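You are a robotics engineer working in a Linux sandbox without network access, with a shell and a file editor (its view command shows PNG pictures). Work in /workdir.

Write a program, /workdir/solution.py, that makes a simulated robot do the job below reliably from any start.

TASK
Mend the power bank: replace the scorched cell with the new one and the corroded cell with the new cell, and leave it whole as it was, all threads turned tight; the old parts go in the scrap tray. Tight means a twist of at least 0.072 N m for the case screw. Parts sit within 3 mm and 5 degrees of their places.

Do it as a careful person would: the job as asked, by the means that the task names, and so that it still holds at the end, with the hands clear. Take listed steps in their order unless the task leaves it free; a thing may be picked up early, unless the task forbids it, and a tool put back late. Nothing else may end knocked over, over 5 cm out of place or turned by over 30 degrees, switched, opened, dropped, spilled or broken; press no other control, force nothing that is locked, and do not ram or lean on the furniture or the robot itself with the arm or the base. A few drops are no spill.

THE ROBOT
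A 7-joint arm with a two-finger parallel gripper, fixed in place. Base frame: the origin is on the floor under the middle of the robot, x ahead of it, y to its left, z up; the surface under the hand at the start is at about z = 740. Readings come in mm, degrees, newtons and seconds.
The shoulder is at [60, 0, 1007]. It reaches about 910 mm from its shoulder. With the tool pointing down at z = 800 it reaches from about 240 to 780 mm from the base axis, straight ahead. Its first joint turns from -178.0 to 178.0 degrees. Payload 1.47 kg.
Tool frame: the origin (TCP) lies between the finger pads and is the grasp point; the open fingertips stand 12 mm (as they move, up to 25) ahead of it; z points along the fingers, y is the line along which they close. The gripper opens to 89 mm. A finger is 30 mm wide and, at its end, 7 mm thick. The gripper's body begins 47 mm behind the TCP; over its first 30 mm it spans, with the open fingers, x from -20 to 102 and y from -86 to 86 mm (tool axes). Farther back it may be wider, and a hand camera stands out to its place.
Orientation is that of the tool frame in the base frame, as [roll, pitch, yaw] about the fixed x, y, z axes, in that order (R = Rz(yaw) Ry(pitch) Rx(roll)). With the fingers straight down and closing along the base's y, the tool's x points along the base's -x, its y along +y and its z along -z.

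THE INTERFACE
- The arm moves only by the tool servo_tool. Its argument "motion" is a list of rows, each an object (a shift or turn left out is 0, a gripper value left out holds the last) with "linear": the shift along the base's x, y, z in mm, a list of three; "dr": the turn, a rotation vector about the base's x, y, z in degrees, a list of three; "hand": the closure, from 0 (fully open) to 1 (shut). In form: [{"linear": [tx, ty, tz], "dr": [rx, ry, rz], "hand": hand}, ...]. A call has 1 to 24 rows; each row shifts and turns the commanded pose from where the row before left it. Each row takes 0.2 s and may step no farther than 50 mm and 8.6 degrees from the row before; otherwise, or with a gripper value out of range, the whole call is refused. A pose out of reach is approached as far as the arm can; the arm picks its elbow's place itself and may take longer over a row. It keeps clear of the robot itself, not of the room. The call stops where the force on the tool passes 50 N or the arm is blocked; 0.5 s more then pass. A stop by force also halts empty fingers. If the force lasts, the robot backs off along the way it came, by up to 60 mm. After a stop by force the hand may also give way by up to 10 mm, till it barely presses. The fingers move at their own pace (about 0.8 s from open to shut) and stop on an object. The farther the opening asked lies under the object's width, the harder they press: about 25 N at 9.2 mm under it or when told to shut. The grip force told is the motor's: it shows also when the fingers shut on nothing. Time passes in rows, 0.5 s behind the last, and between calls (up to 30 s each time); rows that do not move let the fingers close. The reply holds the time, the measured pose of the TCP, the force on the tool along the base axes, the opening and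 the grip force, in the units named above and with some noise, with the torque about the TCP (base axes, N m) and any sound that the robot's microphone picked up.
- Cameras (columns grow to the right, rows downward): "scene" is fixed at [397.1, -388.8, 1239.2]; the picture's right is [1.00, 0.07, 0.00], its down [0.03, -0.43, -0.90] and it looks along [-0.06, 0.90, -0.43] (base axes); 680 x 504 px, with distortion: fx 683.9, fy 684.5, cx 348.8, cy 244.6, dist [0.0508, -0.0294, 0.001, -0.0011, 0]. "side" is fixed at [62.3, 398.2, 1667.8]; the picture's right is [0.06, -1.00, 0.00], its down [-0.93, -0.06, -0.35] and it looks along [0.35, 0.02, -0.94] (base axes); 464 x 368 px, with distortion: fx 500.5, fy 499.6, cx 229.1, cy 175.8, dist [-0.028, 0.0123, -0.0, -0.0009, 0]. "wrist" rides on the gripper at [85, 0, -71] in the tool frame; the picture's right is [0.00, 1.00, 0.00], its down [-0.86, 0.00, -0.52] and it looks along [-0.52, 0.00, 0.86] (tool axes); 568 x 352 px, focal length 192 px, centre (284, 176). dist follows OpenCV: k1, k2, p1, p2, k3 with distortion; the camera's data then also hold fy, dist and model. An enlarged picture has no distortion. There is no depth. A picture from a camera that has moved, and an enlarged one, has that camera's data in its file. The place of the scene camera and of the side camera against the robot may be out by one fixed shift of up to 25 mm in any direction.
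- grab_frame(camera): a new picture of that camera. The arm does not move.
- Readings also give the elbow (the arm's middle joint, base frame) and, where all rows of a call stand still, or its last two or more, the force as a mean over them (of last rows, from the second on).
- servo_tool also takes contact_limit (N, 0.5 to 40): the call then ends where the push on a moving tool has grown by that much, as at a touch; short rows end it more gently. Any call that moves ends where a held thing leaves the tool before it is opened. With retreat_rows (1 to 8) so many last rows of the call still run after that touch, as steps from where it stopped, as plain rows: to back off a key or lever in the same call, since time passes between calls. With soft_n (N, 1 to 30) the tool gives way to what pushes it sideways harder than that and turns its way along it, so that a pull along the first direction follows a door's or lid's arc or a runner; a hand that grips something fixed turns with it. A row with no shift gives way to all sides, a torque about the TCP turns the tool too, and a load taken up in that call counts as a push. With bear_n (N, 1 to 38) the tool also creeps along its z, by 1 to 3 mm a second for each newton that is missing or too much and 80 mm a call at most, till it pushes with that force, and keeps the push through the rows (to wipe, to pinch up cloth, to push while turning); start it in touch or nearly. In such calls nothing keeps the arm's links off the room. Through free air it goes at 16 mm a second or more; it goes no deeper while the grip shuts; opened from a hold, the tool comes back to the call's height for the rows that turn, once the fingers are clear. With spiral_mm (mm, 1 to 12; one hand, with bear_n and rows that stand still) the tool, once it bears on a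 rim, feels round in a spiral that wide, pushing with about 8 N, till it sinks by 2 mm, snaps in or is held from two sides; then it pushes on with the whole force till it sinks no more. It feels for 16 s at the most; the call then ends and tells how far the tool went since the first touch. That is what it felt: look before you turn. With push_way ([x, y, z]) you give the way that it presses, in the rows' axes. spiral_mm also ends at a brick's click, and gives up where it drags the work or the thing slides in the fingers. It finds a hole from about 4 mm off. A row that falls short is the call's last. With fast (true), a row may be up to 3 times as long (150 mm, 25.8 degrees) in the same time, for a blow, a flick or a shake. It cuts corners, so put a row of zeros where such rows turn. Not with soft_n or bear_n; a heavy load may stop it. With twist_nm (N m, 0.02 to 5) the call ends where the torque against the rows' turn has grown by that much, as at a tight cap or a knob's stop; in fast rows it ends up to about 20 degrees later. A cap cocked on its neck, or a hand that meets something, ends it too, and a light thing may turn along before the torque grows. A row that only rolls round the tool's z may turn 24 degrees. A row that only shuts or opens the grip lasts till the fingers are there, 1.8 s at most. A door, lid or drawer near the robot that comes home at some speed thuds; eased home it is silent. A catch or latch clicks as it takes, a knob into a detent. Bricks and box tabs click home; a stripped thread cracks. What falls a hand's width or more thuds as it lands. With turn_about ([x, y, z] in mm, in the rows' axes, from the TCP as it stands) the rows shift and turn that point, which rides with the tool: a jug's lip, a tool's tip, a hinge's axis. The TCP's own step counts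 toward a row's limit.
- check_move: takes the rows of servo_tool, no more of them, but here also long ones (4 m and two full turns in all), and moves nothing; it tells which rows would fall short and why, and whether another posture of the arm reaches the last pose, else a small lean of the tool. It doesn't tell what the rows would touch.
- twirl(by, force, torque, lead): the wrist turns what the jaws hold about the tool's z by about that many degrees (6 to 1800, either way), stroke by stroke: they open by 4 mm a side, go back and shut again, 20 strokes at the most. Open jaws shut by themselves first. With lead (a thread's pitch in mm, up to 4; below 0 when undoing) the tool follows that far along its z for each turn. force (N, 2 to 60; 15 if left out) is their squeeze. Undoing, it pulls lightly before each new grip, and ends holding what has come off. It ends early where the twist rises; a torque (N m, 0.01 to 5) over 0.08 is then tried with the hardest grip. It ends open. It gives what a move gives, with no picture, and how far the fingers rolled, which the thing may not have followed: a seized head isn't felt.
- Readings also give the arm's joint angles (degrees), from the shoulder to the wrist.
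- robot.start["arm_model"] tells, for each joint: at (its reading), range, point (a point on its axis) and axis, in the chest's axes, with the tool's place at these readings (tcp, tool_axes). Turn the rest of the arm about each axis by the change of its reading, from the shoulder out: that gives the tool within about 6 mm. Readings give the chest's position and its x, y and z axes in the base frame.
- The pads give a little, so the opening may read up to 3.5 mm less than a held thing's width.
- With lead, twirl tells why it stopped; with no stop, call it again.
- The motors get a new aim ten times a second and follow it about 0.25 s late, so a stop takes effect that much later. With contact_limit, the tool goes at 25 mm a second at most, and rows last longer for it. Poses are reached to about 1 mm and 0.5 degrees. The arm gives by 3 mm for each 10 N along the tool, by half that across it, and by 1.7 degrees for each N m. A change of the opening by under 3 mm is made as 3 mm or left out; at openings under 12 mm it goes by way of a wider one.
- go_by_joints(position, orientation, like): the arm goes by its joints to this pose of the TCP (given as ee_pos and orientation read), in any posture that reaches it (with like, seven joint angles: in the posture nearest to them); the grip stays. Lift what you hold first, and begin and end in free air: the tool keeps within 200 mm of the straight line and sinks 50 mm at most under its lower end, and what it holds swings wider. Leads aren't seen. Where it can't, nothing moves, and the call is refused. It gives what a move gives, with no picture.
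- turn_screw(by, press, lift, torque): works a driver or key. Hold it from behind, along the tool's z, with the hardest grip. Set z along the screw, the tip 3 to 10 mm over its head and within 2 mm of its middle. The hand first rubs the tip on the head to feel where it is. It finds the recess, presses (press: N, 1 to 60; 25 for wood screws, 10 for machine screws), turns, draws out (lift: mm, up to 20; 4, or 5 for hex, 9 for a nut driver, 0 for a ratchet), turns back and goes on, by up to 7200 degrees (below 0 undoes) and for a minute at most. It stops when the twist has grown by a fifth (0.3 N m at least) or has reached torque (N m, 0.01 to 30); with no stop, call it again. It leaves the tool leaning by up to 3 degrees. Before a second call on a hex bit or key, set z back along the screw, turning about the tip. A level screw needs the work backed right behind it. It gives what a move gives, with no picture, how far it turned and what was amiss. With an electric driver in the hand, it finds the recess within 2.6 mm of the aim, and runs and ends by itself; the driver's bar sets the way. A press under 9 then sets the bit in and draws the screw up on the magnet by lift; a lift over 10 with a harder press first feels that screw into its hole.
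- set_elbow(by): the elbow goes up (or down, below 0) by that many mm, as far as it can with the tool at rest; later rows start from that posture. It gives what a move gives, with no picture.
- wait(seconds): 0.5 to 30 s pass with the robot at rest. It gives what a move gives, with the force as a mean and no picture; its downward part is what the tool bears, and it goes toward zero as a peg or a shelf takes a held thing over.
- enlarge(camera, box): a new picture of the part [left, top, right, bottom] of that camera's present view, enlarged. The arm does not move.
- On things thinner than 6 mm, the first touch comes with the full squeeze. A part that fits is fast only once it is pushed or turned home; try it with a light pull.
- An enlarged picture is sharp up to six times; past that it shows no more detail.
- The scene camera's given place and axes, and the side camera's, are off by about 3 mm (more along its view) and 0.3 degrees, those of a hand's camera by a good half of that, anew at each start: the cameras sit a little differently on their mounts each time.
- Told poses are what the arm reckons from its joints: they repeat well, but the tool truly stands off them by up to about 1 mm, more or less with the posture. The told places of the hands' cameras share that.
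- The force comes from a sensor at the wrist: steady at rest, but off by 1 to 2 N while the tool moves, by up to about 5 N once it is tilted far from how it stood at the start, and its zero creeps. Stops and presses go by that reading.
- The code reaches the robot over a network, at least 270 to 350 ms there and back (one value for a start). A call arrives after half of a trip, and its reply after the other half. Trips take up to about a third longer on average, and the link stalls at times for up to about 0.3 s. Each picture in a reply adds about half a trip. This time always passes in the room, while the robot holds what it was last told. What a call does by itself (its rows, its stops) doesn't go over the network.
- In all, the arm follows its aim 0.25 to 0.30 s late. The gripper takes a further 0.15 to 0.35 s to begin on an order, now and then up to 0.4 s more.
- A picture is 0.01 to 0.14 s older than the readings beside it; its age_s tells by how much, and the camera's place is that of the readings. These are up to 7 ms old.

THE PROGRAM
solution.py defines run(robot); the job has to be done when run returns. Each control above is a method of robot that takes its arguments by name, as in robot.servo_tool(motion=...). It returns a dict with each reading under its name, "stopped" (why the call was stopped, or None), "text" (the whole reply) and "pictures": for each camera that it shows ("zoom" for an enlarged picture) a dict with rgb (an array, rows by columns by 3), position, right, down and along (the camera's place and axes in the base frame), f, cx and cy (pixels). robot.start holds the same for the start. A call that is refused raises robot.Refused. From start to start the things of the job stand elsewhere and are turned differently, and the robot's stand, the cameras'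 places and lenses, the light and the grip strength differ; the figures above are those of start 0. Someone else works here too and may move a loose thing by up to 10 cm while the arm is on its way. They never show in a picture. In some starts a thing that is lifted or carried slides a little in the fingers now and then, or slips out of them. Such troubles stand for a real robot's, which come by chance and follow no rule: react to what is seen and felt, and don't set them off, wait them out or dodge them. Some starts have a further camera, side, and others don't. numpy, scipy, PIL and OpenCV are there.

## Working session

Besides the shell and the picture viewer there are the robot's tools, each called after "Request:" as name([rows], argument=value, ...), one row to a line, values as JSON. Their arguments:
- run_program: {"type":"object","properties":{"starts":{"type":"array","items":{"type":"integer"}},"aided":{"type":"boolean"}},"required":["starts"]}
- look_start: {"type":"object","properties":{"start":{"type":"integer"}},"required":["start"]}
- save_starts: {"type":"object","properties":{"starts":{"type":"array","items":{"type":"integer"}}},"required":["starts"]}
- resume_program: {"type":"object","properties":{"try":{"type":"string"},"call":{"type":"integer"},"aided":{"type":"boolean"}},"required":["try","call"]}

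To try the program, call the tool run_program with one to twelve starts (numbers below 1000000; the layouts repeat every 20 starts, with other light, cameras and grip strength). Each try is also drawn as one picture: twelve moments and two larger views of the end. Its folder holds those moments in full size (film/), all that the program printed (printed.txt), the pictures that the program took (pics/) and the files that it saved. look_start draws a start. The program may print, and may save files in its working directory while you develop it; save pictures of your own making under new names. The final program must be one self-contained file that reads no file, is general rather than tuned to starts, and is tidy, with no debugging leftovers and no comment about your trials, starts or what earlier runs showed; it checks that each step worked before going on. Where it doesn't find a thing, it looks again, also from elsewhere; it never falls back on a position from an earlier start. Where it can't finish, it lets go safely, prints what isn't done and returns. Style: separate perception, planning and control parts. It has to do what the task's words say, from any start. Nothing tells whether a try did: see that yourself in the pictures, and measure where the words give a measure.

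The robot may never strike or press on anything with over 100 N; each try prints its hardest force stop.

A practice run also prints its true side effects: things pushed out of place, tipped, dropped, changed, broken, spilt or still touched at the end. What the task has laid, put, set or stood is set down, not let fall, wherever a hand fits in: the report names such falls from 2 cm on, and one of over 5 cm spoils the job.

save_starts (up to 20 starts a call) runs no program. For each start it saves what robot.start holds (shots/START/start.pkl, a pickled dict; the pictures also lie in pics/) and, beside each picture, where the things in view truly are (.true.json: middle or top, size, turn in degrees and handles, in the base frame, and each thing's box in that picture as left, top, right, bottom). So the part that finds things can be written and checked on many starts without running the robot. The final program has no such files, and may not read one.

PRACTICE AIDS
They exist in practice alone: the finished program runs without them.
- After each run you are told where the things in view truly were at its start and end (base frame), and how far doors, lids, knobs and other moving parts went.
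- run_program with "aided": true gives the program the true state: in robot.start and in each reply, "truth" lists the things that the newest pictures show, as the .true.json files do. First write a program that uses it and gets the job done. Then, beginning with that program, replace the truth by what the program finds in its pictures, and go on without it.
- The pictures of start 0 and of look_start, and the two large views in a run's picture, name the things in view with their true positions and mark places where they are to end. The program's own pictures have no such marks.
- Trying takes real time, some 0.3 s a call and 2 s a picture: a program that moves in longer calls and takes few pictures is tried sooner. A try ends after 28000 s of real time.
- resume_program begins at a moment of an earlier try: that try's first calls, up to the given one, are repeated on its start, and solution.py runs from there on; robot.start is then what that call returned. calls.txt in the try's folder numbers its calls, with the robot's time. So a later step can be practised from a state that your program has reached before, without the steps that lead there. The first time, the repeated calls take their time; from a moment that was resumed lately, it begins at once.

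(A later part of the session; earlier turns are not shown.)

```bash
cd /workdir && cat src/d_planning.py
```

```text
# ======================================================================================================================
# Planning: reach and routes
# ======================================================================================================================

FARTHEST_ASIDE = 105.0  # how far from the fixture's middle line a detour may lead


def wrist_after(wrist, start, goal):
    """The last joint's angle once the tool has gone from start to goal the way round that keeps it nearest 0."""
    swing = wrap(bearing(goal.p - SHOULDER) - bearing(start.p - SHOULDER))
    return wrap(wrist + swing - (goal.yaw - start.yaw))


def route(start, goal, wrist, step, angle=8.0):
    """Poses on the straight line to goal, no more than step and angle apart, and the last joint's angle at the end."""
    end = wrist_after(wrist, start, goal)
    spin = wrist + wrap(bearing(goal.p - SHOULDER) - bearing(start.p - SHOULDER)) - end
    lean = turn_of(turn([0, 0, -spin]) @ goal.R @ start.R.T)
    way = goal.p - start.p
    n = int(np.ceil(max(1, length(way) / step, (abs(spin) + length(lean)) / angle)))
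    return [Pose(start.p + t * way, turn([0, 0, t * spin]) @ turn(t * lean) @ start.R)
            for t in np.arange(1, n + 1) / n], end


def camera_over(point, yaw, z):
    """The upright tool pose at height z that has its camera straight over the point."""
    return Pose.down((*point[:2], z), yaw).nudged((-CAMERA.p[0], 0, 0))


def within(point, radius):
    """The point, drawn in to this distance from the shoulder's axis."""
    out = (point - SHOULDER) * [1, 1, 0]
    return point - unit(out) * max(0.0, length(out) - radius)


def stretch(tool):
    """How far the wrist is from the shoulder."""
    axis = tool.R[:, 2]
    out = tool.p - WRIST_BEHIND * axis - SHOULDER
    return length(out - WRIST_ASIDE * unit(out - (out @ axis) * axis))


def wrist_out(tool):
    """The level way from the shoulder's axis to the wrist."""
    return (tool.p - WRIST_BEHIND * tool.R[:, 2] - SHOULDER) * [1, 1, 0]


def reachable(tool):
    return stretch(tool) < STRETCH and length(wrist_out(tool)) > WRIST_NEAREST


def pushed_out(tool):
    """The pose, shifted away from the robot till the wrist keeps clear of its body."""
    return tool.shifted(unit(wrist_out(tool)) * max(0, WRIST_NEAREST - length(wrist_out(tool))))


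def drawn_in(tool):
    """The pose, shifted towards the robot till the arm reaches it."""
    while stretch(tool) >= STRETCH and length((tool.p - SHOULDER)[:2]) > 300:
        tool = tool.shifted(-3 * unit((tool.p - SHOULDER) * [1, 1, 0]))
    return tool


def circle_round(point, terrain):
    """Four tool poses at one height from which the camera sees a point on the table from four sides."""
    poses = [Pose.down((*point[:2], TABLE + 160), terrain.frame.yaw + yaw).nudged((45, 0, 0))
             for yaw in range(180, 540, 30)]
    poses = [pose.shifted(unit((pose.p - SHOULDER) * [1, 1, 0]) * max(0, 270 - length((pose.p - SHOULDER)[:2])))
             for pose in poses]
    lift = max(0, *(20 - terrain.clearance(pose, hand_points(WIDEST)) for pose in poses))
    return [drawn_in(pose.raised(lift)) for pose in poses[::3]]


class Terrain:
    """The height of what stands on the table, widened by a margin, on a grid of 1 mm in the fixture's frame."""

    SIZE = 1100

    def __init__(self, bench, without=None, margin=2):
        self.frame = bench.fixture
        heights = np.zeros((self.SIZE, self.SIZE), np.float32)
        blocks = [self.frame.inv()(box.skin()) for box in bench.boxes(without) + bench.backdrop()]
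        for corners in sorted(blocks, key=lambda corners: corners[:, 2].max()):
            cv2.fillConvexPoly(heights, cv2.convexHull(self.squares(corners)), float(corners[:, 2].max()))
        self.heights = cv2.dilate(heights, cv2.getStructuringElement(cv2.MORPH_ELLIPSE, (2 * margin + 1,) * 2))
        self.cell_axes = np.vstack([part.pose(np.outer(np.linspace(0, CELL_SHOULDER, 32), UP))
                                    for part in bench.parts if isinstance(part, Cell) and part is not without])

    def squares(self, points):
        return np.clip(np.round(points[:, :2]) + self.SIZE // 2, 0, self.SIZE - 1).astype(np.int32)

    def clearance(self, pose, points):
        """How far these points, given in the pose's frame, can go straight down."""
        points = (self.frame.inv() * pose)(points)
        column, row = self.squares(points).T
        return float((points[:, 2] - self.heights[row, column]).min())

    def pinches(self, tool, width):
        """Whether the pads, shut to this width, would also catch one of the other cells."""
        x, y, z = np.abs(tool.nudged((0, 0, 7)).inv()(self.cell_axes)).T
        return bool(np.any((x < 18.8) & (np.abs(y - width / 2) < CELL_RADIUS + 1) & (z < 18)))


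def detours(frame, start, goal, side):
    """Ways from start to goal, as lists of stops: straight, and round the fixture's front (side -1) or back (1)."""
    across, aside = frame.R[:, 0], side * frame.R[:, 1]
    (x0, y0, _), (x1, y1, _) = frame.inv()([start.p, goal.p])
    past = np.clip(x1, -115, 115) - x0
    for out, back in product((0, 35, 70), repeat=2):
        if any(swerve and side * y + swerve > FARTHEST_ASIDE for y, swerve in ((y0, out), (y1, back))):
            continue
        yield start.shifted(out * aside), goal.shifted(back * aside), goal
        if out and not back:
            yield start.shifted(out * aside), start.shifted(out * aside + past * across), goal


def low_route(terrain, points, start, goal, wrist, margin, side):
    """Poses that take the points just clear over the terrain to above goal: up, across and down, each only once."""
    options = []
    for stops in detours(terrain.frame, start, goal, side):
        poses, angle = [start], wrist
        for stop in stops:
            leg, angle = route(poses[-1], stop, angle, 4, 2)
            poses += map(pushed_out, leg)
        floor = np.array([pose.p[2] - terrain.clearance(pose, points) + margin for pose in poses])
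        floor[[0, -1]] = np.maximum(floor[[0, -1]], (start.p[2], goal.p[2]))
        hill = maximum_filter1d(np.minimum(np.maximum.accumulate(floor), np.maximum.accumulate(floor[::-1])[::-1]), 5)
        index = np.arange(len(hill))
        poses = [pose.at_height(z) for pose, z in zip(poses, (hill - 8.0 * np.abs(index[:, None] - index)).max(1))]
        cost = sum(300 + (pose(points[::7])[:, 2].min() - terrain.frame.p[2]) ** 2
                   + 1e5 * (stretch(pose) > STRETCH) for pose in poses)
        options.append((cost, poses, poses[-1].at_height(floor[-1])))
    _, poses, end = min(options, key=lambda option: option[0])
    rows = route(start, poses[0], wrist, 8)[0] + poses[:1]
    for pose, following in zip(poses[1:], poses[2:]):
        if not following.near(rows[-1], 16, 6):
            rows.append(pose)
    return rows + poses[-1:] + route(poses[-1], end, 0, 8)[0]


# ======================================================================================================================
# Planning: holds and places
# ======================================================================================================================

APPROACH = 35.0  # the last stretch to a hold, along the fingers


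class Hold:
    """A way to hold a part: the tool's pose in the part's frame, the width there and the opening to come with."""

    def __init__(self, tool, width, room=12.0):
        self.tool, self.width, self.opening = tool, width, width + room


def from_above(point, yaw, lean=0.0, depth=12.0):
    """The tool with the point between its pads, depth ahead of the TCP, leaned round the line that they close along."""
    return Pose.down(point, yaw).nudged((0, 0, 0), (0, lean, 0)).nudged((0, 0, -depth))


def from_aside(z, lean, reach):
    """The tool leaned against a rod's axis, with the end of its fingers reach beyond that axis at z."""
    corner = (15 * np.sign(round(np.sin(np.radians(2 * lean)), 3)), 0, finger_tip(24))
    return from_above((np.sign(lean) * reach, 0, z), 0, lean, 0).nudged(np.negative(corner))


def holds(part):
    """The ways to hold a part for putting it in, the best first."""
    leans = (0, 4, -4, 8, -8, 14, -14, 22, -22)
    if isinstance(part, Cover):
        return [Hold(from_above((0, 0, 43), yaw), 2 * COVER_HALF[1], 14) for yaw in (180, 0)]
    if isinstance(part, Board):
        return [Hold(from_above((0, 0, 16.3), yaw), COIL_WIDTH) for yaw in (180, 0)]
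    if isinstance(part, Driver):
        return [Hold(from_above((0, 0, 70), 0, lean), HANDLE_WIDTH, 20) for lean in leans]
    return [Hold(from_above((0, 0, z), 180, lean), 2 * CELL_RADIUS) for lean in leans for z in (48, 56)]


def any_holds(part):
    """All ways to hold a part, also those for one that has fallen over or lies close to something."""
    slants = [way * lean for lean in (45, 60, 30, 75, 90) for way in (-1, 1)]
    if isinstance(part, Board):
        return holds(part) + [Hold(from_above((x, y, 18.5 + lean / 4), yaw, lean), PORT_WIDTH, 8)
                              for lean, y, x, yaw in product((0, 15), (0, 7, -7), (-PORT, PORT), (90, -90))]
    if isinstance(part, Driver):
        grips = ((72, 12, HANDLE_WIDTH, 20), *((z, 6, HANDLE_WIDTH, 8) for z in (72, 86, 56)),
                 (20, 3, 2 * SHANK_RADIUS, 9))
        return holds(part) + [Hold(from_aside(z, lean, reach), width, room)
                              for z, reach, width, room in grips for lean in slants]
    if isinstance(part, Cell):
        middle, tip = CELL_LENGTH / 2, finger_tip(CELL_LENGTH)
        sides = [Hold(from_aside(middle + end * z, wrap(lean + 90 - 90 * end), reach), 2 * CELL_RADIUS, room)
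                 for z, reach, room in ((15.5, 5.8, 12), (15.5, 5.8, 6), (0, 2.2, 6), (30, 5.8, 6))
                 for end in (1, -1) for lean in slants]
        ends = [Hold(Pose((0, 0, middle), turn([way, 0, 0])).nudged((x, 0, reach - tip), (0, 0, skew)),
                     CELL_LENGTH, room)
                for reach, room, skew in ((5.5, 12, 0), (2.2, 6, 0), (2.2, 8, 8), (2.2, 8, -8))
                for x in (0, 12, -12) for way in (90, -90)]
        return holds(part) + sides + ends
    return holds(part)


def spins(part, pose):
    """The poses that are the same as this one for the part; the screwdriver in its hole is gripped by its flats."""
    step = 360 if not isinstance(part, Rod) else 90 if isinstance(part, Driver) and part.pose is not part.hunted else 15
    return [pose.nudged((0, 0, 0), (0, 0, angle))
            for angle in sorted(wrap(np.arange(0, 360, step)), key=lambda a: (a % 90 > 0, abs(a)))]


def is_free(tool, hold, terrain):
    """Whether the hand can come to this pose, grip there and leave."""
    wrist = wrap(bearing(tool.p - SHOULDER) - tool.yaw)
    return (tool.R[2, 2] < -0.45 and abs(wrist) < 155 and reachable(tool) and reachable(tool.raised(45))
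            and all(terrain.clearance(tool.nudged((0, 0, -back)), hand_points(hold.opening)) > 0.8
                    for back in (0, 15, APPROACH))
            and not terrain.pinches(tool, hold.width))


def free_pose(part, hold, places, terrain, failed=()):
    """The part's pose, at one of the places, that this hold gets at most uprightly, or None.

    It keeps away from the grips that have failed.
    """
    poses = [pose for place in places for pose in spins(part, place)]
    for pose in sorted(poses, key=lambda pose: round((pose * hold.tool).tilt / 12)):
        if is_free(pose * hold.tool, hold, terrain) and not any(tool.near(pose * hold.tool, 8, 10) for tool in failed):
            return pose
    return None


def choose_hold(part, choice, places, terrain, failed):
    """The hold that is free both where the part is and at one of the places: (hold, the part's pose, place) or None."""
    def awkwardness(plan):
        hold, start, end = plan
        narrow, spun = hold.opening < hold.width + 10, not start.near(part.pose, 1, 3)
        return max(10, (start * hold.tool).tilt, (end * hold.tool).tilt) + 20 * narrow + 3 * spun

    plans = [(hold, start, end) for hold in choice
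             if (start := free_pose(part, hold, [part.pose], terrain, failed))
             and (end := free_pose(part, hold, places, terrain))]
    return min(plans, key=awkwardness, default=None)


def table_places(bench, part, half, aside=0.0, count=6):
    """Frames on the bare table for something of this half size, in line with the fixture, the best first.

    They lie away from the other things and, as far as there is room, at least aside from the fixture's middle.
    The screwdriver, which rolls in a wide arc, is given more room to the table's edge.
    """
    grid, bare = bench.table
    points, step = grid.reshape(-1, 3), length(grid[0, 1] - grid[0, 0])
    apart = np.min([box.distance(points) for box in bench.boxes(part)], axis=0).reshape(bare.shape)
    axis = np.arange(-20, 21) * step
    square = np.stack(np.meshgrid(axis, axis, [0.0]), -1)[:, :, 0] @ bench.fixture.R
    footprint = np.all(np.abs(square[..., :2]) <= half, axis=-1).astype('uint8')
    bare, apart = (cv2.erode(gaps.astype(np.float32), footprint).ravel() for gaps in (bare, apart))
    flat = bench.fixture.inv()(points)
    out, way = (np.linalg.norm((points - point)[:, :2], axis=1) for point in (SHOULDER, part.middle))
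    room = 60 if isinstance(part, Driver) else 28
    merit = (np.minimum(bare, room) + 0.5 * np.minimum(apart, 60) - 0.03 * way - 0.25 * np.maximum(out - 540, 0)
             - 0.1 * np.maximum(aside - np.abs(flat[:, 0]), 0) - 30 * (flat[:, 1] > 0))
    merit[(np.minimum(bare, apart) < 15) | (out < 240) | (out > 660)] = -np.inf
    places = []
    while len(places) < count and np.isfinite(merit.max()):
        places.append(bench.fixture.nudged(flat[merit.argmax()]))
        merit[np.linalg.norm(points - places[-1].p, axis=1) < 40] = -np.inf
    return places


def lying(part, frame, yaw):
    """A rod's pose when it lies with its middle over the frame's origin and points to yaw in that frame."""
    radius = np.abs(part.skin(Pose())[:, 0]).max()
    return frame * Pose.rod((0, 0, radius), turn([0, 0, yaw])[:, 0]).nudged((0, 0, -part.height / 2))


def stopovers(bench, part, terrain):
    """Lists of places on the table from which a part is easier to take: standing, then lying handily."""
    if not isinstance(part, Driver):
        yield table_places(bench, part, np.maximum(part.half, 20))
    if isinstance(part, Rod):
        slanted = any_holds(part)[len(holds(part))]
        places = [lying(part, frame, yaw) for frame in table_places(bench, part, (40, 30))
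                  for yaw in (0, 180, -45, -135, -90)]
        yield [place for place in places
               if any(is_free(pose * slanted.tool, slanted, terrain) for pose in spins(part, place)[:4])]


def tray_places(bench, cell):
    """Places for a cell in the tray, standing and lying, away from what is in it already."""
    spots = [bench.tray.nudged((x, y, TRAY_FLOOR))
             for x, y in ((-22, 0), (22, 0), (0, -18), (0, 18), *product((0, -38, 38), (-24, 24)))]
    places = ([Pose(spot.p, bench.fixture.R) for spot in spots]
              + [lying(cell, spot, yaw + way) for spot, yaw in zip(spots, (90, 90, 0, 0)) for way in (0, 180)])
    others = [part.skin(part.pose, 8) for part in bench.parts if part is not cell and bench.in_tray(part)]
    return [place for place in places if all(
        np.linalg.norm((cell.skin(place, 8)[:, None] - other)[..., :2], axis=-1).min() > 15 for other in others)]
```

```bash
cd /workdir && python3 dev/build.py final && awk 'length>120' src/*.py && python3 -c "import solution" && wc -l solution.py && grep -n "x13\|inject\|truth" solution.py | head; cat dev/x13.py; cat src/a_geometry.py
```

```text
2093 solution.py
_travel0 = Arm.travel
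_D = {'rng': None, 'n': 0, 'at': None}
def _travel(arm, poses, gap=None, **k):
    c = _S['job'].carrier
    if _D['rng'] is None:
        _D['rng'] = np.random.default_rng(int(arm.robot.start['pictures']['wrist']['rgb'].sum())); _D['at'] = int(_D['rng'].integers(1, 3))
    if c and c.held and c.hold.width == HANDLE_WIDTH and length(poses[-1].p - poses[0].p) > 180:
        _D['n'] += 1
        if _D['n'] == _D['at']:
            n = int(len(poses) * _D['rng'].uniform(0.3, 0.7))
            _travel0(arm, poses[:n]); arm.holding = None; arm.follow(poses[n:n + 3], arm.gap + 7)
            log('DROP screwdriver', n, len(poses), loc(poses[n] * c.held))
            raise Setback('injected drop')
    _travel0(arm, poses, gap, **k)
Arm.travel = _travel
"""Mends the power bank: opens it, changes the two bad cells, closes it and tightens its screws.

The file has five parts: geometry, perception, planning, control and the job itself.
Lengths are in mm, angles in degrees, forces in N and torques in N m.
"""
from contextlib import suppress
from functools import cache
from itertools import product

import cv2
import numpy as np
from scipy.ndimage import gaussian_filter1d, map_coordinates, maximum_filter1d
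from scipy.spatial.transform import Rotation


class Trouble(Exception):
    """A step that cannot be finished."""


class Setback(Exception):
    """A step that went wrong and can be tried again."""


class Stuck(Trouble):
    """A part that does not come away by a light pull."""


# ======================================================================================================================
# Geometry
# ======================================================================================================================

UP = np.array([0.0, 0.0, 1.0])


def turn(vector):
    """Rotation matrix of a rotation vector."""
    return Rotation.from_rotvec(np.array(vector, float), degrees=True).as_matrix()


def turn_of(matrix):
    return Rotation.from_matrix(matrix).as_rotvec(degrees=True)


def length(v):
    return float(np.linalg.norm(v))


def unit(v):
    v = np.asarray(v, float)
    return v / np.maximum(np.linalg.norm(v, axis=-1, keepdims=True), 1e-9)


def wrap(angle, period=360.0):
    return (angle + period / 2) % period - period / 2


def bearing(v):
    return float(np.degrees(np.arctan2(v[1], v[0])))


class Pose:
    """A rigid frame: origin p and axes R (columns). Calling it maps points out of the frame."""

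    def __init__(self, p=(0, 0, 0), R=None):
        self.p = np.array(p, float)
        self.R = np.eye(3) if R is None else np.array(R, float)

    @staticmethod
    def level(p, yaw):
        return Pose(p, turn([0, 0, yaw]))

    @staticmethod
    def down(p, yaw):
        """The tool with its fingers straight down and its camera towards yaw."""
        return Pose(p, turn([0, 0, yaw]) @ turn([180, 0, 0]))

    @staticmethod
    def pointing(p, way):
        """The frame with x along this way and y level."""
        return Pose.level(p, bearing(way)).nudged((0, 0, 0), (0, -np.degrees(np.arcsin(unit(way)[2])), 0))

    @staticmethod
    def rod(p, way):
        """The frame with z along this way and y level."""
        return Pose.pointing(p, way).nudged((0, 0, 0), (0, 90, 0))

    def __call__(self, points):
        return np.asarray(points, float) @ self.R.T + self.p

    def __mul__(self, other):
        return Pose(self(other.p), self.R @ other.R)

    def inv(self):
        return Pose(-self.R.T @ self.p, self.R.T)

    def shifted(self, d):
        """Moved along the outer frame's axes."""
        return Pose(self.p + d, self.R)

    def raised(self, dz):
        return self.shifted(dz * UP)

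    def at_height(self, z):
        return self.raised(z - self.p[2])

    def nudged(self, shift, spin=(0, 0, 0)):
        """Moved and turned in its own axes."""
        return self * Pose(shift, turn(spin))

    def along(self, yaw):
        """Turned by half a turn round its own z, if that brings it nearer to this yaw."""
        return self if abs(wrap(self.yaw - yaw)) <= 90 else self.nudged((0, 0, 0), (0, 0, 180))

    def swung(self, spin, about):
        """Turned in the outer frame's axes round a point."""
        R = turn(spin)
        return Pose(about + R @ (self.p - about), R @ self.R)

    @property
    def yaw(self):
        return bearing(self.R[:, 0])

    @property
    def tilt(self):
        """How far z is from the vertical, up or down."""
        return float(np.degrees(np.arccos(min(1.0, abs(self.R[2, 2])))))

    def near(self, other, distance, angle):
        return length(self.p - other.p) <= distance and length(turn_of(self.R @ other.R.T)) <= angle

    def stands(self, within=5.0):
        return self.R[2, 2] > 0 and self.tilt < within


class Box:
    """A block between two corners in a frame."""

    def __init__(self, pose, low, high):
        self.pose, self.low, self.high = pose, np.array(low, float), np.array(high, float)

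    @staticmethod
    def upright(pose, half, top, foot=0.0):
        return Box(pose, (-half[0], -half[1], foot), (half[0], half[1], top))

    def skin(self, step=1e3):
        """Points on its faces, no more than step apart: by default its corners."""
        axes = [np.linspace(a, b, int((b - a) / step) + 2) for a, b in zip(self.low, self.high)]
        points = np.stack(np.meshgrid(*axes), -1).reshape(-1, 3)
        return self.pose(points[((points == self.low) | (points == self.high)).any(1)])

    def distance(self, points):
        """How far the points are from it, seen from above."""
        local = self.pose.inv()(points)
        return np.linalg.norm(((local - np.clip(local, self.low, self.high)) @ self.pose.R.T)[:, :2], axis=1)

    def hides(self, eye, points):
        into = self.pose.inv()
        start = into(eye)
        way = into(points) - start
        way[np.abs(way) < 1e-9] = 1e-9
        a, b = (self.low - start) / way, (self.high - start) / way
        enter, leave = np.minimum(a, b).max(-1), np.maximum(a, b).min(-1)
        return (enter < leave) & (leave > 0) & (enter < 1 - 0.7 / np.linalg.norm(way, axis=-1))


# The robot.
SHOULDER = np.array([60.0, 0.0, 1007.0])
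TABLE = 740.0
WIDEST = 88.9
WRIST_BEHIND, WRIST_ASIDE, WRIST_NEAREST, STRETCH = 247.0, 76.0, 200.0, 632.0
CAMERA = Pose((85, 0, -71), np.array([(0, 1, 0), (-0.856, 0, -0.517), (-0.517, 0, 0.856)]).T)

# The power bank, in a frame on the table under its middle: x along it, y away from the robot.
FIXTURE_HALF, FIXTURE_TOP, LUG = (87.5, 33.7), 26.2, (21.0, 12.0, 5.0)
DECK, COVER_TOP = 40.0, 96.0
CASE_HALF = (69.5, 16.0)
POST_HALF, POST_TOP = (7.5, 12.0), 76.0
STANDOFF_TOP, STANDOFF_RADIUS = 92.0, 4.0
SCREWS = (-59.4, 59.4)
SOCKETS = (-42.4, -21.2, 0.0, 21.2, 42.4)
SOCKET_FLOOR = 10.0

# The loose parts, each in a frame at the middle of its underside.
COVER_HALF, COVER_HEIGHT = (69.45, 15.75), 56.0
PORT, PORT_HALF = 30.0, (6.5, 2.6)
BOARD_HALF, BOARD_THICKNESS, BOARD_HEIGHT, BOARD_HOLE = (66.0, 12.0), 1.6, 15.0, 5.3
COIL_WIDTH, PORT_WIDTH = 14.0, 14.0
CELL_RADIUS, CELL_HEM, CELL_SHOULDER, CELL_LENGTH = 8.0, 1.8, 63.1, 65.0
HEAD_WIDTH, HEAD_HEIGHT, RECESS, PITCH, THREAD = 9.0, 4.0, 2.3, 0.8, 4.85
DRIVER_LENGTH, SHANK_LENGTH, SHANK_RADIUS, HANDLE_WIDTH = 96.0, 43.0, 2.9, 33.0
COLLAR, COLLAR_RADIUS, CAP = 54.0, 13.3, 87.0

# The holder and the tray, each in a frame on the table under its middle.
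HOLDER_HALF, HOLDER_TOP, HOLDER_FLOOR = (60.0, 50.0), 30.0, 4.0
CELL_HOLES, DRIVER_HOLE = ((-30, -28), (30, -28)), (0, 28)
TRAY_HALF, TRAY_TOP, TRAY_FLOOR = (65.0, 50.0), 30.0, 2.0


def finger_tip(gap):
    """How far the fingertips stand ahead of the TCP at this opening."""
    return float(np.interp(gap, (0, 9, 24, 40, 55, 70, WIDEST), (24.3, 25.2, 25.2, 24.2, 22.4, 19.0, 12.0)))


def gripper_boxes(tool, gap):
    """Boxes round the fingers, their linkage and the gripper's body."""
    g, tip = gap / 2, finger_tip(gap)
    boxes = [Box(tool, (-30, -53, -85), (30, 53, -46)), Box(tool, (-58, -55, -250), (36, 55, -85))]
    for s in (-1, 1):
        for thickness, back, front in ((7.5, 24, 0), (14, 48, 7), (21, 60, 44), (37, 72, 56), (53, 120, 66)):
            ys = s * g, s * (g + thickness)
            boxes.append(Box(tool, (-16.5, min(ys), tip - back), (16.5, max(ys), tip - front)))
    return boxes


@cache
def hand_points(gap):
    """Points all over the hand, its camera and the wrist, in the tool's frame."""
    boxes = gripper_boxes(Pose(), gap) + [Box(Pose(), (36, -17, -145), (110, 17, -62))]
    return np.vstack([box.skin(6) for box in boxes] + [Box.upright(Pose(), (70, 70), -190, -310).skin(30)])
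```

Request:
run_program(starts=[200,201,202,203,204,205,206,207,208,209,210,211])

```text
start 200: the program ran to its end; ended at 971 s after 422 calls; force stops 0; side effects: none; picture: runs/060_start200/film.png
truly, at the start (base frame, mm): lower case middle [378.0, 364.0, 789.0], turned -45.0 degrees; circuit board middle [378.0, 364.0, 824.0], turned -45.0 degrees; top cover middle [378.0, 364.0, 808.0], turned -45.0 degrees; cell middle [514.0, 189.0, 776.0], turned -45.0 degrees; cell middle [556.0, 146.0, 776.0], turned -45.0 degrees; case screw middle [336.0, 406.0, 833.0], turned -45.0 degrees; scrap tray top [215.0, 542.0, 742.0], turned -50.0 degrees; stubby screwdriver middle [578.0, 214.0, 792.0], turned -3.0 degrees
truly, at the end (base frame, mm): lower case middle [378.0, 365.0, 789.0], turned -45.0 degrees; circuit board middle [378.0, 365.0, 824.0], turned -45.0 degrees; top cover middle [378.0, 365.0, 808.0], turned -45.0 degrees; cell middle [363.0, 380.0, 782.0], turned -45.0 degrees; cell middle [393.0, 349.0, 782.0], turned -45.0 degrees; case screw middle [336.0, 407.0, 833.0], turned 160.0 degrees; case screw middle [420.0, 323.0, 833.0], turned 169.0 degrees; scorched cell middle [202.0, 554.0, 774.0], turned -45.0 degrees; corroded cell middle [231.0, 521.0, 774.0], turned -45.0 degrees; scrap tray top [215.0, 542.0, 742.0], turned -50.0 degrees; stubby screwdriver middle [579.0, 213.0, 792.0], turned 47.0 degrees; scrap tray middle [215.0, 542.0, 755.0], turned -50.0 degrees; leaflet middle [504.0, 635.0, 873.0], turned -46.0 degrees

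start 201: the program ran to its end; ended at 975 s after 422 calls; force stops 0; side effects: none; picture: runs/060_start201/film.png
truly, at the start (base frame, mm): lower case middle [555.0, 329.0, 789.0], turned -45.0 degrees; top cover middle [555.0, 329.0, 808.0], turned -45.0 degrees; cell middle [691.0, 153.0, 776.0], turned -45.0 degrees; cell middle [733.0, 111.0, 776.0], turned -45.0 degrees; scrap tray top [438.0, 504.0, 742.0], turned -78.0 degrees
truly, at the end (base frame, mm): lower case middle [555.0, 329.0, 789.0], turned -45.0 degrees; circuit board middle [555.0, 330.0, 824.0], turned -45.0 degrees; top cover middle [555.0, 330.0, 808.0], turned -45.0 degrees; cell middle [540.0, 344.0, 782.0], turned -45.0 degrees; cell middle [570.0, 314.0, 782.0], turned -45.0 degrees; case screw middle [513.0, 371.0, 833.0], turned 164.0 degrees; case screw middle [597.0, 287.0, 833.0], turned 172.0 degrees; scorched cell middle [432.0, 527.0, 774.0], turned -45.0 degrees; corroded cell middle [440.0, 484.0, 774.0], turned -45.0 degrees; scrap tray top [438.0, 504.0, 742.0], turned -78.0 degrees; stubby screwdriver middle [756.0, 178.0, 792.0], turned 5.0 degrees; scrap tray middle [438.0, 504.0, 755.0], turned -78.0 degrees; leaflet middle [797.0, 518.0, 873.0], turned -52.0 degrees

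start 202: the program ran to its end; ended at 987 s after 422 calls; force stops 0; side effects: none; picture: runs/060_start202/film.png
truly, at the start (base frame, mm): lower case middle [378.0, 293.0, 789.0], turned -45.0 degrees; circuit board middle [378.0, 293.0, 824.0], turned -45.0 degrees; top cover middle [378.0, 293.0, 808.0], turned -45.0 degrees; cell middle [514.0, 118.0, 776.0], turned -45.0 degrees; cell middle [557.0, 76.0, 776.0], turned -45.0 degrees; case screw middle [336.0, 335.0, 833.0], turned -45.0 degrees; case screw middle [420.0, 251.0, 833.0], turned -45.0 degrees; scrap tray top [246.0, 516.0, 742.0], turned -57.0 degrees; stubby screwdriver middle [578.0, 143.0, 792.0], turned -3.0 degrees
truly, at the end (base frame, mm): lower case middle [379.0, 293.0, 789.0], turned -45.0 degrees; circuit board middle [378.0, 293.0, 824.0], turned -45.0 degrees; top cover middle [379.0, 294.0, 808.0], turned -45.0 degrees; cell middle [364.0, 308.0, 782.0], turned -46.0 degrees; cell middle [393.0, 278.0, 782.0], turned -45.0 degrees; case screw middle [337.0, 336.0, 833.0], turned 168.0 degrees; case screw middle [421.0, 251.0, 833.0], turned 157.0 degrees; scorched cell middle [234.0, 538.0, 774.0], turned -45.0 degrees; corroded cell middle [257.0, 500.0, 774.0], turned -45.0 degrees; scrap tray top [246.0, 516.0, 742.0], turned -57.0 degrees; stubby screwdriver middle [580.0, 142.0, 792.0], turned 12.0 degrees; scrap tray middle [246.0, 516.0, 755.0], turned -57.0 degrees; leaflet middle [606.0, 507.0, 873.0], turned -25.0 degrees

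start 203: the program ran to its end; ended at 1218 s after 517 calls; force stops 0; side effects: none; picture: runs/060_start203/film.png
truly, at the start (base frame, mm): lower case middle [520.0, 223.0, 789.0], turned -45.0 degrees; circuit board middle [520.0, 223.0, 824.0], turned -45.0 degrees; top cover middle [520.0, 223.0, 808.0], turned -45.0 degrees; cell middle [655.0, 47.0, 776.0], turned -45.0 degrees; cell middle [698.0, 5.0, 776.0], turned -45.0 degrees; case screw middle [562.0, 181.0, 833.0], turned -45.0 degrees; scrap tray top [361.0, 444.0, 742.0], turned -57.0 degrees; scrap tray middle [361.0, 444.0, 755.0], turned -57.0 degrees
truly, at the end (base frame, mm): lower case middle [520.0, 223.0, 789.0], turned -45.0 degrees; circuit board middle [521.0, 223.0, 824.0], turned -45.0 degrees; top cover middle [521.0, 222.0, 808.0], turned -45.0 degrees; cell middle [506.0, 237.0, 782.0], turned 13.0 degrees; cell middle [535.0, 208.0, 782.0], turned -45.0 degrees; case screw middle [478.0, 265.0, 833.0], turned 160.0 degrees; case screw middle [562.0, 180.0, 833.0], turned 170.0 degrees; scorched cell middle [350.0, 461.0, 774.0], turned -53.0 degrees; corroded cell middle [374.0, 424.0, 774.0], turned -45.0 degrees; scrap tray top [361.0, 444.0, 742.0], turned -57.0 degrees; stubby screwdriver middle [720.0, 71.0, 792.0], turned 27.0 degrees; scrap tray middle [361.0, 444.0, 755.0], turned -57.0 degrees; leaflet middle [735.0, 413.0, 873.0], turned -35.0 degrees
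The new cell: it slipped out of the fingers.

start 204: the program ran to its end; ended at 491 s after 215 calls; force stops 0; side effects: pb hood on the floor; picture: runs/060_start204/film.png
truly, at the start (base frame, mm): lower case middle [520.0, 293.0, 789.0], turned -45.0 degrees; circuit board middle [520.0, 293.0, 824.0], turned -45.0 degrees; top cover middle [520.0, 293.0, 808.0], turned -45.0 degrees; cell middle [655.0, 118.0, 776.0], turned -45.0 degrees; cell middle [698.0, 76.0, 776.0], turned -45.0 degrees; case screw middle [478.0, 336.0, 833.0], turned -45.0 degrees; case screw middle [562.0, 251.0, 833.0], turned -45.0 degrees; scrap tray top [272.0, 503.0, 742.0], turned -16.0 degrees; stubby screwdriver middle [719.0, 143.0, 792.0], turned -3.0 degrees
truly, at the end (base frame, mm): lower case middle [519.0, 294.0, 789.0], turned -45.0 degrees; circuit board middle [520.0, 294.0, 824.0], turned -45.0 degrees; top cover middle [286.0, 170.0, 28.0], turned -65.0 degrees; cell middle [489.0, 323.0, 782.0], turned -45.0 degrees; cell middle [655.0, 118.0, 776.0], turned -45.0 degrees; cell middle [519.0, 293.0, 782.0], turned -45.0 degrees; cell middle [698.0, 76.0, 776.0], turned -45.0 degrees; cell middle [549.0, 264.0, 782.0], turned -45.0 degrees; case screw middle [405.0, 272.0, 744.0], turned -62.0 degrees; case screw middle [501.0, 184.0, 743.0], turned -72.0 degrees; scorched cell middle [504.0, 308.0, 782.0], turned -45.0 degrees; corroded cell middle [534.0, 279.0, 782.0], turned -45.0 degrees; scrap tray top [272.0, 503.0, 742.0], turned -16.0 degrees; stubby screwdriver middle [719.0, 143.0, 792.0], turned -3.0 degrees; leaflet middle [710.0, 459.0, 873.0], turned -54.0 degrees
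The cover: it slipped out of the fingers.
Stopped: the cover is not to be found. Not done: opening the case, replacing the scorched cell, replacing the corroded cell, closing the case, tightening the screws, the last check.

start 205: the program ran to its end; ended at 1006 s after 421 calls; force stops 0; side effects: none; picture: runs/060_start205/film.png
truly, at the start (base frame, mm): lower case middle [449.0, 223.0, 789.0], turned -45.0 degrees; circuit board middle [449.0, 223.0, 824.0], turned -45.0 degrees; top cover middle [449.0, 223.0, 808.0], turned -45.0 degrees; cell middle [585.0, 47.0, 776.0], turned -45.0 degrees; cell middle [627.0, 5.0, 776.0], turned -45.0 degrees; scrap tray top [277.0, 476.0, 742.0], turned -65.0 degrees; scrap tray middle [277.0, 476.0, 755.0], turned -65.0 degrees
truly, at the end (base frame, mm): lower case middle [450.0, 223.0, 789.0], turned -45.0 degrees; circuit board middle [449.0, 223.0, 824.0], turned -45.0 degrees; top cover middle [449.0, 223.0, 808.0], turned -45.0 degrees; cell middle [435.0, 237.0, 782.0], turned -45.0 degrees; cell middle [465.0, 207.0, 782.0], turned -45.0 degrees; case screw middle [408.0, 265.0, 833.0], turned 173.0 degrees; case screw middle [492.0, 181.0, 833.0], turned 167.0 degrees; scorched cell middle [267.0, 496.0, 774.0], turned -45.0 degrees; corroded cell middle [286.0, 455.0, 774.0], turned -45.0 degrees; scrap tray top [277.0, 476.0, 742.0], turned -65.0 degrees; stubby screwdriver middle [651.0, 69.0, 792.0], turned 89.0 degrees; scrap tray middle [277.0, 476.0, 755.0], turned -65.0 degrees; leaflet middle [666.0, 481.0, 873.0], turned -38.0 degrees

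start 206: the program ran to its end; ended at 970 s after 420 calls; force stops 0; side effects: none; picture: runs/060_start206/film.png
truly, at the start (base frame, mm): lower case middle [484.0, 258.0, 789.0], turned -45.0 degrees; circuit board middle [484.0, 258.0, 824.0], turned -45.0 degrees; top cover middle [484.0, 258.0, 808.0], turned -45.0 degrees; cell middle [620.0, 83.0, 776.0], turned -45.0 degrees; cell middle [663.0, 40.0, 776.0], turned -45.0 degrees; case screw middle [442.0, 300.0, 833.0], turned -45.0 degrees; case screw middle [526.0, 216.0, 833.0], turned -45.0 degrees; scrap tray top [297.0, 389.0, 742.0], turned -63.0 degrees; scrap tray middle [297.0, 389.0, 755.0], turned -63.0 degrees
truly, at the end (base frame, mm): lower case middle [485.0, 258.0, 789.0], turned -45.0 degrees; circuit board middle [485.0, 258.0, 824.0], turned -45.0 degrees; top cover middle [485.0, 258.0, 808.0], turned -45.0 degrees; cell middle [471.0, 273.0, 782.0], turned -45.0 degrees; cell middle [500.0, 243.0, 782.0], turned -45.0 degrees; case screw middle [443.0, 300.0, 833.0], turned 156.0 degrees; case screw middle [527.0, 216.0, 833.0], turned 162.0 degrees; scorched cell middle [287.0, 410.0, 774.0], turned -45.0 degrees; corroded cell middle [307.0, 370.0, 774.0], turned -46.0 degrees; scrap tray top [297.0, 389.0, 742.0], turned -63.0 degrees; stubby screwdriver middle [685.0, 106.0, 792.0], turned 40.0 degrees; scrap tray middle [297.0, 389.0, 755.0], turned -63.0 degrees; leaflet middle [700.0, 422.0, 873.0], turned -33.0 degrees

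start 207: the program ran to its end; ended at 1006 s after 425 calls; force stops 0; side effects: none; picture: runs/060_start207/film.png
truly, at the start (base frame, mm): lower case middle [449.0, 223.0, 789.0], turned -45.0 degrees; top cover middle [449.0, 223.0, 808.0], turned -45.0 degrees; cell middle [585.0, 47.0, 776.0], turned -45.0 degrees; cell middle [627.0, 5.0, 776.0], turned -45.0 degrees; case screw middle [407.0, 265.0, 833.0], turned -45.0 degrees; case screw middle [491.0, 181.0, 833.0], turned -45.0 degrees; scrap tray top [284.0, 467.0, 742.0], turned -81.0 degrees; scrap tray middle [284.0, 467.0, 755.0], turned -81.0 degrees; leaflet middle [589.0, 504.0, 873.0], turned -39.0 degrees
truly, at the end (base frame, mm): lower case middle [449.0, 223.0, 789.0], turned -45.0 degrees; circuit board middle [449.0, 224.0, 824.0], turned -45.0 degrees; top cover middle [449.0, 224.0, 808.0], turned -45.0 degrees; cell middle [435.0, 238.0, 782.0], turned -45.0 degrees; cell middle [464.0, 208.0, 782.0], turned -42.0 degrees; case screw middle [407.0, 265.0, 833.0], turned 165.0 degrees; case screw middle [491.0, 181.0, 833.0], turned 164.0 degrees; scorched cell middle [279.0, 488.0, 774.0], turned -45.0 degrees; corroded cell middle [287.0, 445.0, 774.0], turned -45.0 degrees; scrap tray top [284.0, 467.0, 742.0], turned -81.0 degrees; stubby screwdriver middle [649.0, 71.0, 792.0], turned 61.0 degrees; scrap tray middle [284.0, 467.0, 755.0], turned -81.0 degrees; leaflet middle [589.0, 504.0, 873.0], turned -39.0 degrees

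start 208: the program ran to its end; ended at 990 s after 421 calls; force stops 0; side effects: none; picture: runs/060_start208/film.png
truly, at the start (base frame, mm): lower case middle [520.0, 223.0, 789.0], turned -45.0 degrees; top cover middle [520.0, 223.0, 808.0], turned -45.0 degrees; cell middle [655.0, 47.0, 776.0], turned -45.0 degrees; cell middle [698.0, 5.0, 776.0], turned -45.0 degrees; case screw middle [478.0, 265.0, 833.0], turned -45.0 degrees; case screw middle [562.0, 181.0, 833.0], turned -45.0 degrees; scrap tray top [358.0, 298.0, 742.0], turned -69.0 degrees
truly, at the end (base frame, mm): lower case middle [520.0, 223.0, 789.0], turned -45.0 degrees; circuit board middle [520.0, 222.0, 824.0], turned -45.0 degrees; top cover middle [521.0, 222.0, 808.0], turned -45.0 degrees; cell middle [505.0, 237.0, 782.0], turned -45.0 degrees; cell middle [535.0, 207.0, 782.0], turned -45.0 degrees; case screw middle [478.0, 265.0, 833.0], turned 160.0 degrees; case screw middle [562.0, 180.0, 833.0], turned 166.0 degrees; scorched cell middle [349.0, 319.0, 774.0], turned -45.0 degrees; corroded cell middle [365.0, 278.0, 774.0], turned -45.0 degrees; scrap tray top [358.0, 298.0, 742.0], turned -69.0 degrees; scrap tray middle [358.0, 298.0, 755.0], turned -69.0 degrees; stubby screwdriver middle [716.0, 70.0, 792.0], turned 14.0 degrees; leaflet middle [789.0, 385.0, 873.0], turned -41.0 degrees

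start 209: the program ran to its end; ended at 1036 s after 438 calls; force stops 0; side effects: none; picture: runs/060_start209/film.png
truly, at the start (base frame, mm): lower case middle [378.0, 293.0, 789.0], turned -45.0 degrees; circuit board middle [378.0, 293.0, 824.0], turned -45.0 degrees; top cover middle [378.0, 293.0, 808.0], turned -45.0 degrees; cell middle [514.0, 118.0, 776.0], turned -45.0 degrees; cell middle [557.0, 76.0, 776.0], turned -45.0 degrees; case screw middle [336.0, 335.0, 833.0], turned -45.0 degrees; case screw middle [420.0, 251.0, 833.0], turned -45.0 degrees; scrap tray top [171.0, 437.0, 742.0], turned -54.0 degrees; stubby screwdriver middle [578.0, 143.0, 792.0], turned -3.0 degrees; leaflet middle [575.0, 559.0, 873.0], turned -61.0 degrees; scrap tray middle [171.0, 437.0, 755.0], turned -54.0 degrees
truly, at the end (base frame, mm): lower case middle [379.0, 294.0, 789.0], turned -45.0 degrees; circuit board middle [379.0, 294.0, 824.0], turned -45.0 degrees; top cover middle [378.0, 294.0, 808.0], turned -45.0 degrees; cell middle [363.0, 309.0, 782.0], turned -45.0 degrees; cell middle [394.0, 279.0, 782.0], turned -46.0 degrees; case screw middle [337.0, 336.0, 833.0], turned 171.0 degrees; case screw middle [421.0, 252.0, 833.0], turned 149.0 degrees; scorched cell middle [158.0, 456.0, 774.0], turned -45.0 degrees; corroded cell middle [184.0, 420.0, 774.0], turned -54.0 degrees; scrap tray top [171.0, 437.0, 742.0], turned -54.0 degrees; stubby screwdriver middle [580.0, 139.0, 792.0], turned 72.0 degrees; scrap tray middle [171.0, 437.0, 755.0], turned -54.0 degrees; leaflet middle [575.0, 559.0, 873.0], turned -61.0 degrees

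start 210: the program ran to its end; ended at 1080 s after 474 calls; force stops 0; side effects: none; picture: runs/060_start210/film.png
truly, at the start (base frame, mm): lower case middle [414.0, 399.0, 789.0], turned -45.0 degrees; circuit board middle [414.0, 399.0, 824.0], turned -45.0 degrees; top cover middle [414.0, 399.0, 808.0], turned -45.0 degrees; cell middle [549.0, 224.0, 776.0], turned -45.0 degrees; cell middle [592.0, 182.0, 776.0], turned -45.0 degrees; case screw middle [372.0, 442.0, 833.0], turned -45.0 degrees; case screw middle [456.0, 357.0, 833.0], turned -45.0 degrees; scrap tray top [331.0, 709.0, 742.0], turned -76.0 degrees; stubby screwdriver middle [613.0, 249.0, 792.0], turned -3.0 degrees
truly, at the end (base frame, mm): lower case middle [414.0, 399.0, 789.0], turned -45.0 degrees; circuit board middle [414.0, 399.0, 824.0], turned -45.0 degrees; top cover middle [415.0, 399.0, 808.0], turned -45.0 degrees; cell middle [400.0, 414.0, 782.0], turned -45.0 degrees; cell middle [429.0, 384.0, 782.0], turned -44.0 degrees; case screw middle [372.0, 442.0, 833.0], turned 170.0 degrees; case screw middle [456.0, 357.0, 833.0], turned 166.0 degrees; scorched cell middle [317.0, 666.0, 774.0], turned -135.0 degrees; corroded cell middle [313.0, 704.0, 774.0], turned 105.0 degrees; scrap tray top [331.0, 709.0, 742.0], turned -76.0 degrees; stubby screwdriver middle [614.0, 248.0, 792.0], turned 31.0 degrees; leaflet middle [641.0, 562.0, 873.0], turned -48.0 degrees; scrap tray middle [331.0, 709.0, 755.0], turned -76.0 degrees
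The board: it slipped out of the fingers.

start 211: the program ran to its end; ended at 975 s after 425 calls; force stops 0; side effects: none; picture: runs/060_start211/film.png
truly, at the start (base frame, mm): lower case middle [378.0, 293.0, 789.0], turned -45.0 degrees; circuit board middle [378.0, 293.0, 824.0], turned -45.0 degrees; top cover middle [378.0, 293.0, 808.0], turned -45.0 degrees; cell middle [514.0, 118.0, 776.0], turned -45.0 degrees; cell middle [557.0, 76.0, 776.0], turned -45.0 degrees; case screw middle [336.0, 335.0, 833.0], turned -45.0 degrees; case screw middle [420.0, 251.0, 833.0], turned -45.0 degrees; scrap tray top [282.0, 452.0, 742.0], turned -11.0 degrees; scrap tray middle [282.0, 452.0, 755.0], turned -11.0 degrees; leaflet middle [590.0, 459.0, 873.0], turned -37.0 degrees
truly, at the end (base frame, mm): lower case middle [379.0, 293.0, 789.0], turned -45.0 degrees; circuit board middle [379.0, 293.0, 824.0], turned -45.0 degrees; top cover middle [379.0, 293.0, 808.0], turned -45.0 degrees; cell middle [364.0, 309.0, 782.0], turned -45.0 degrees; cell middle [394.0, 278.0, 782.0], turned -45.0 degrees; case screw middle [337.0, 335.0, 833.0], turned 171.0 degrees; case screw middle [421.0, 251.0, 833.0], turned 157.0 degrees; scorched cell middle [262.0, 452.0, 774.0], turned -45.0 degrees; corroded cell middle [306.0, 444.0, 774.0], turned -45.0 degrees; scrap tray top [282.0, 452.0, 742.0], turned -11.0 degrees; scrap tray middle [282.0, 452.0, 755.0], turned -11.0 degrees; stubby screwdriver middle [579.0, 142.0, 792.0], turned 36.0 degrees; leaflet middle [590.0, 459.0, 873.0], turned -37.0 degrees
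```

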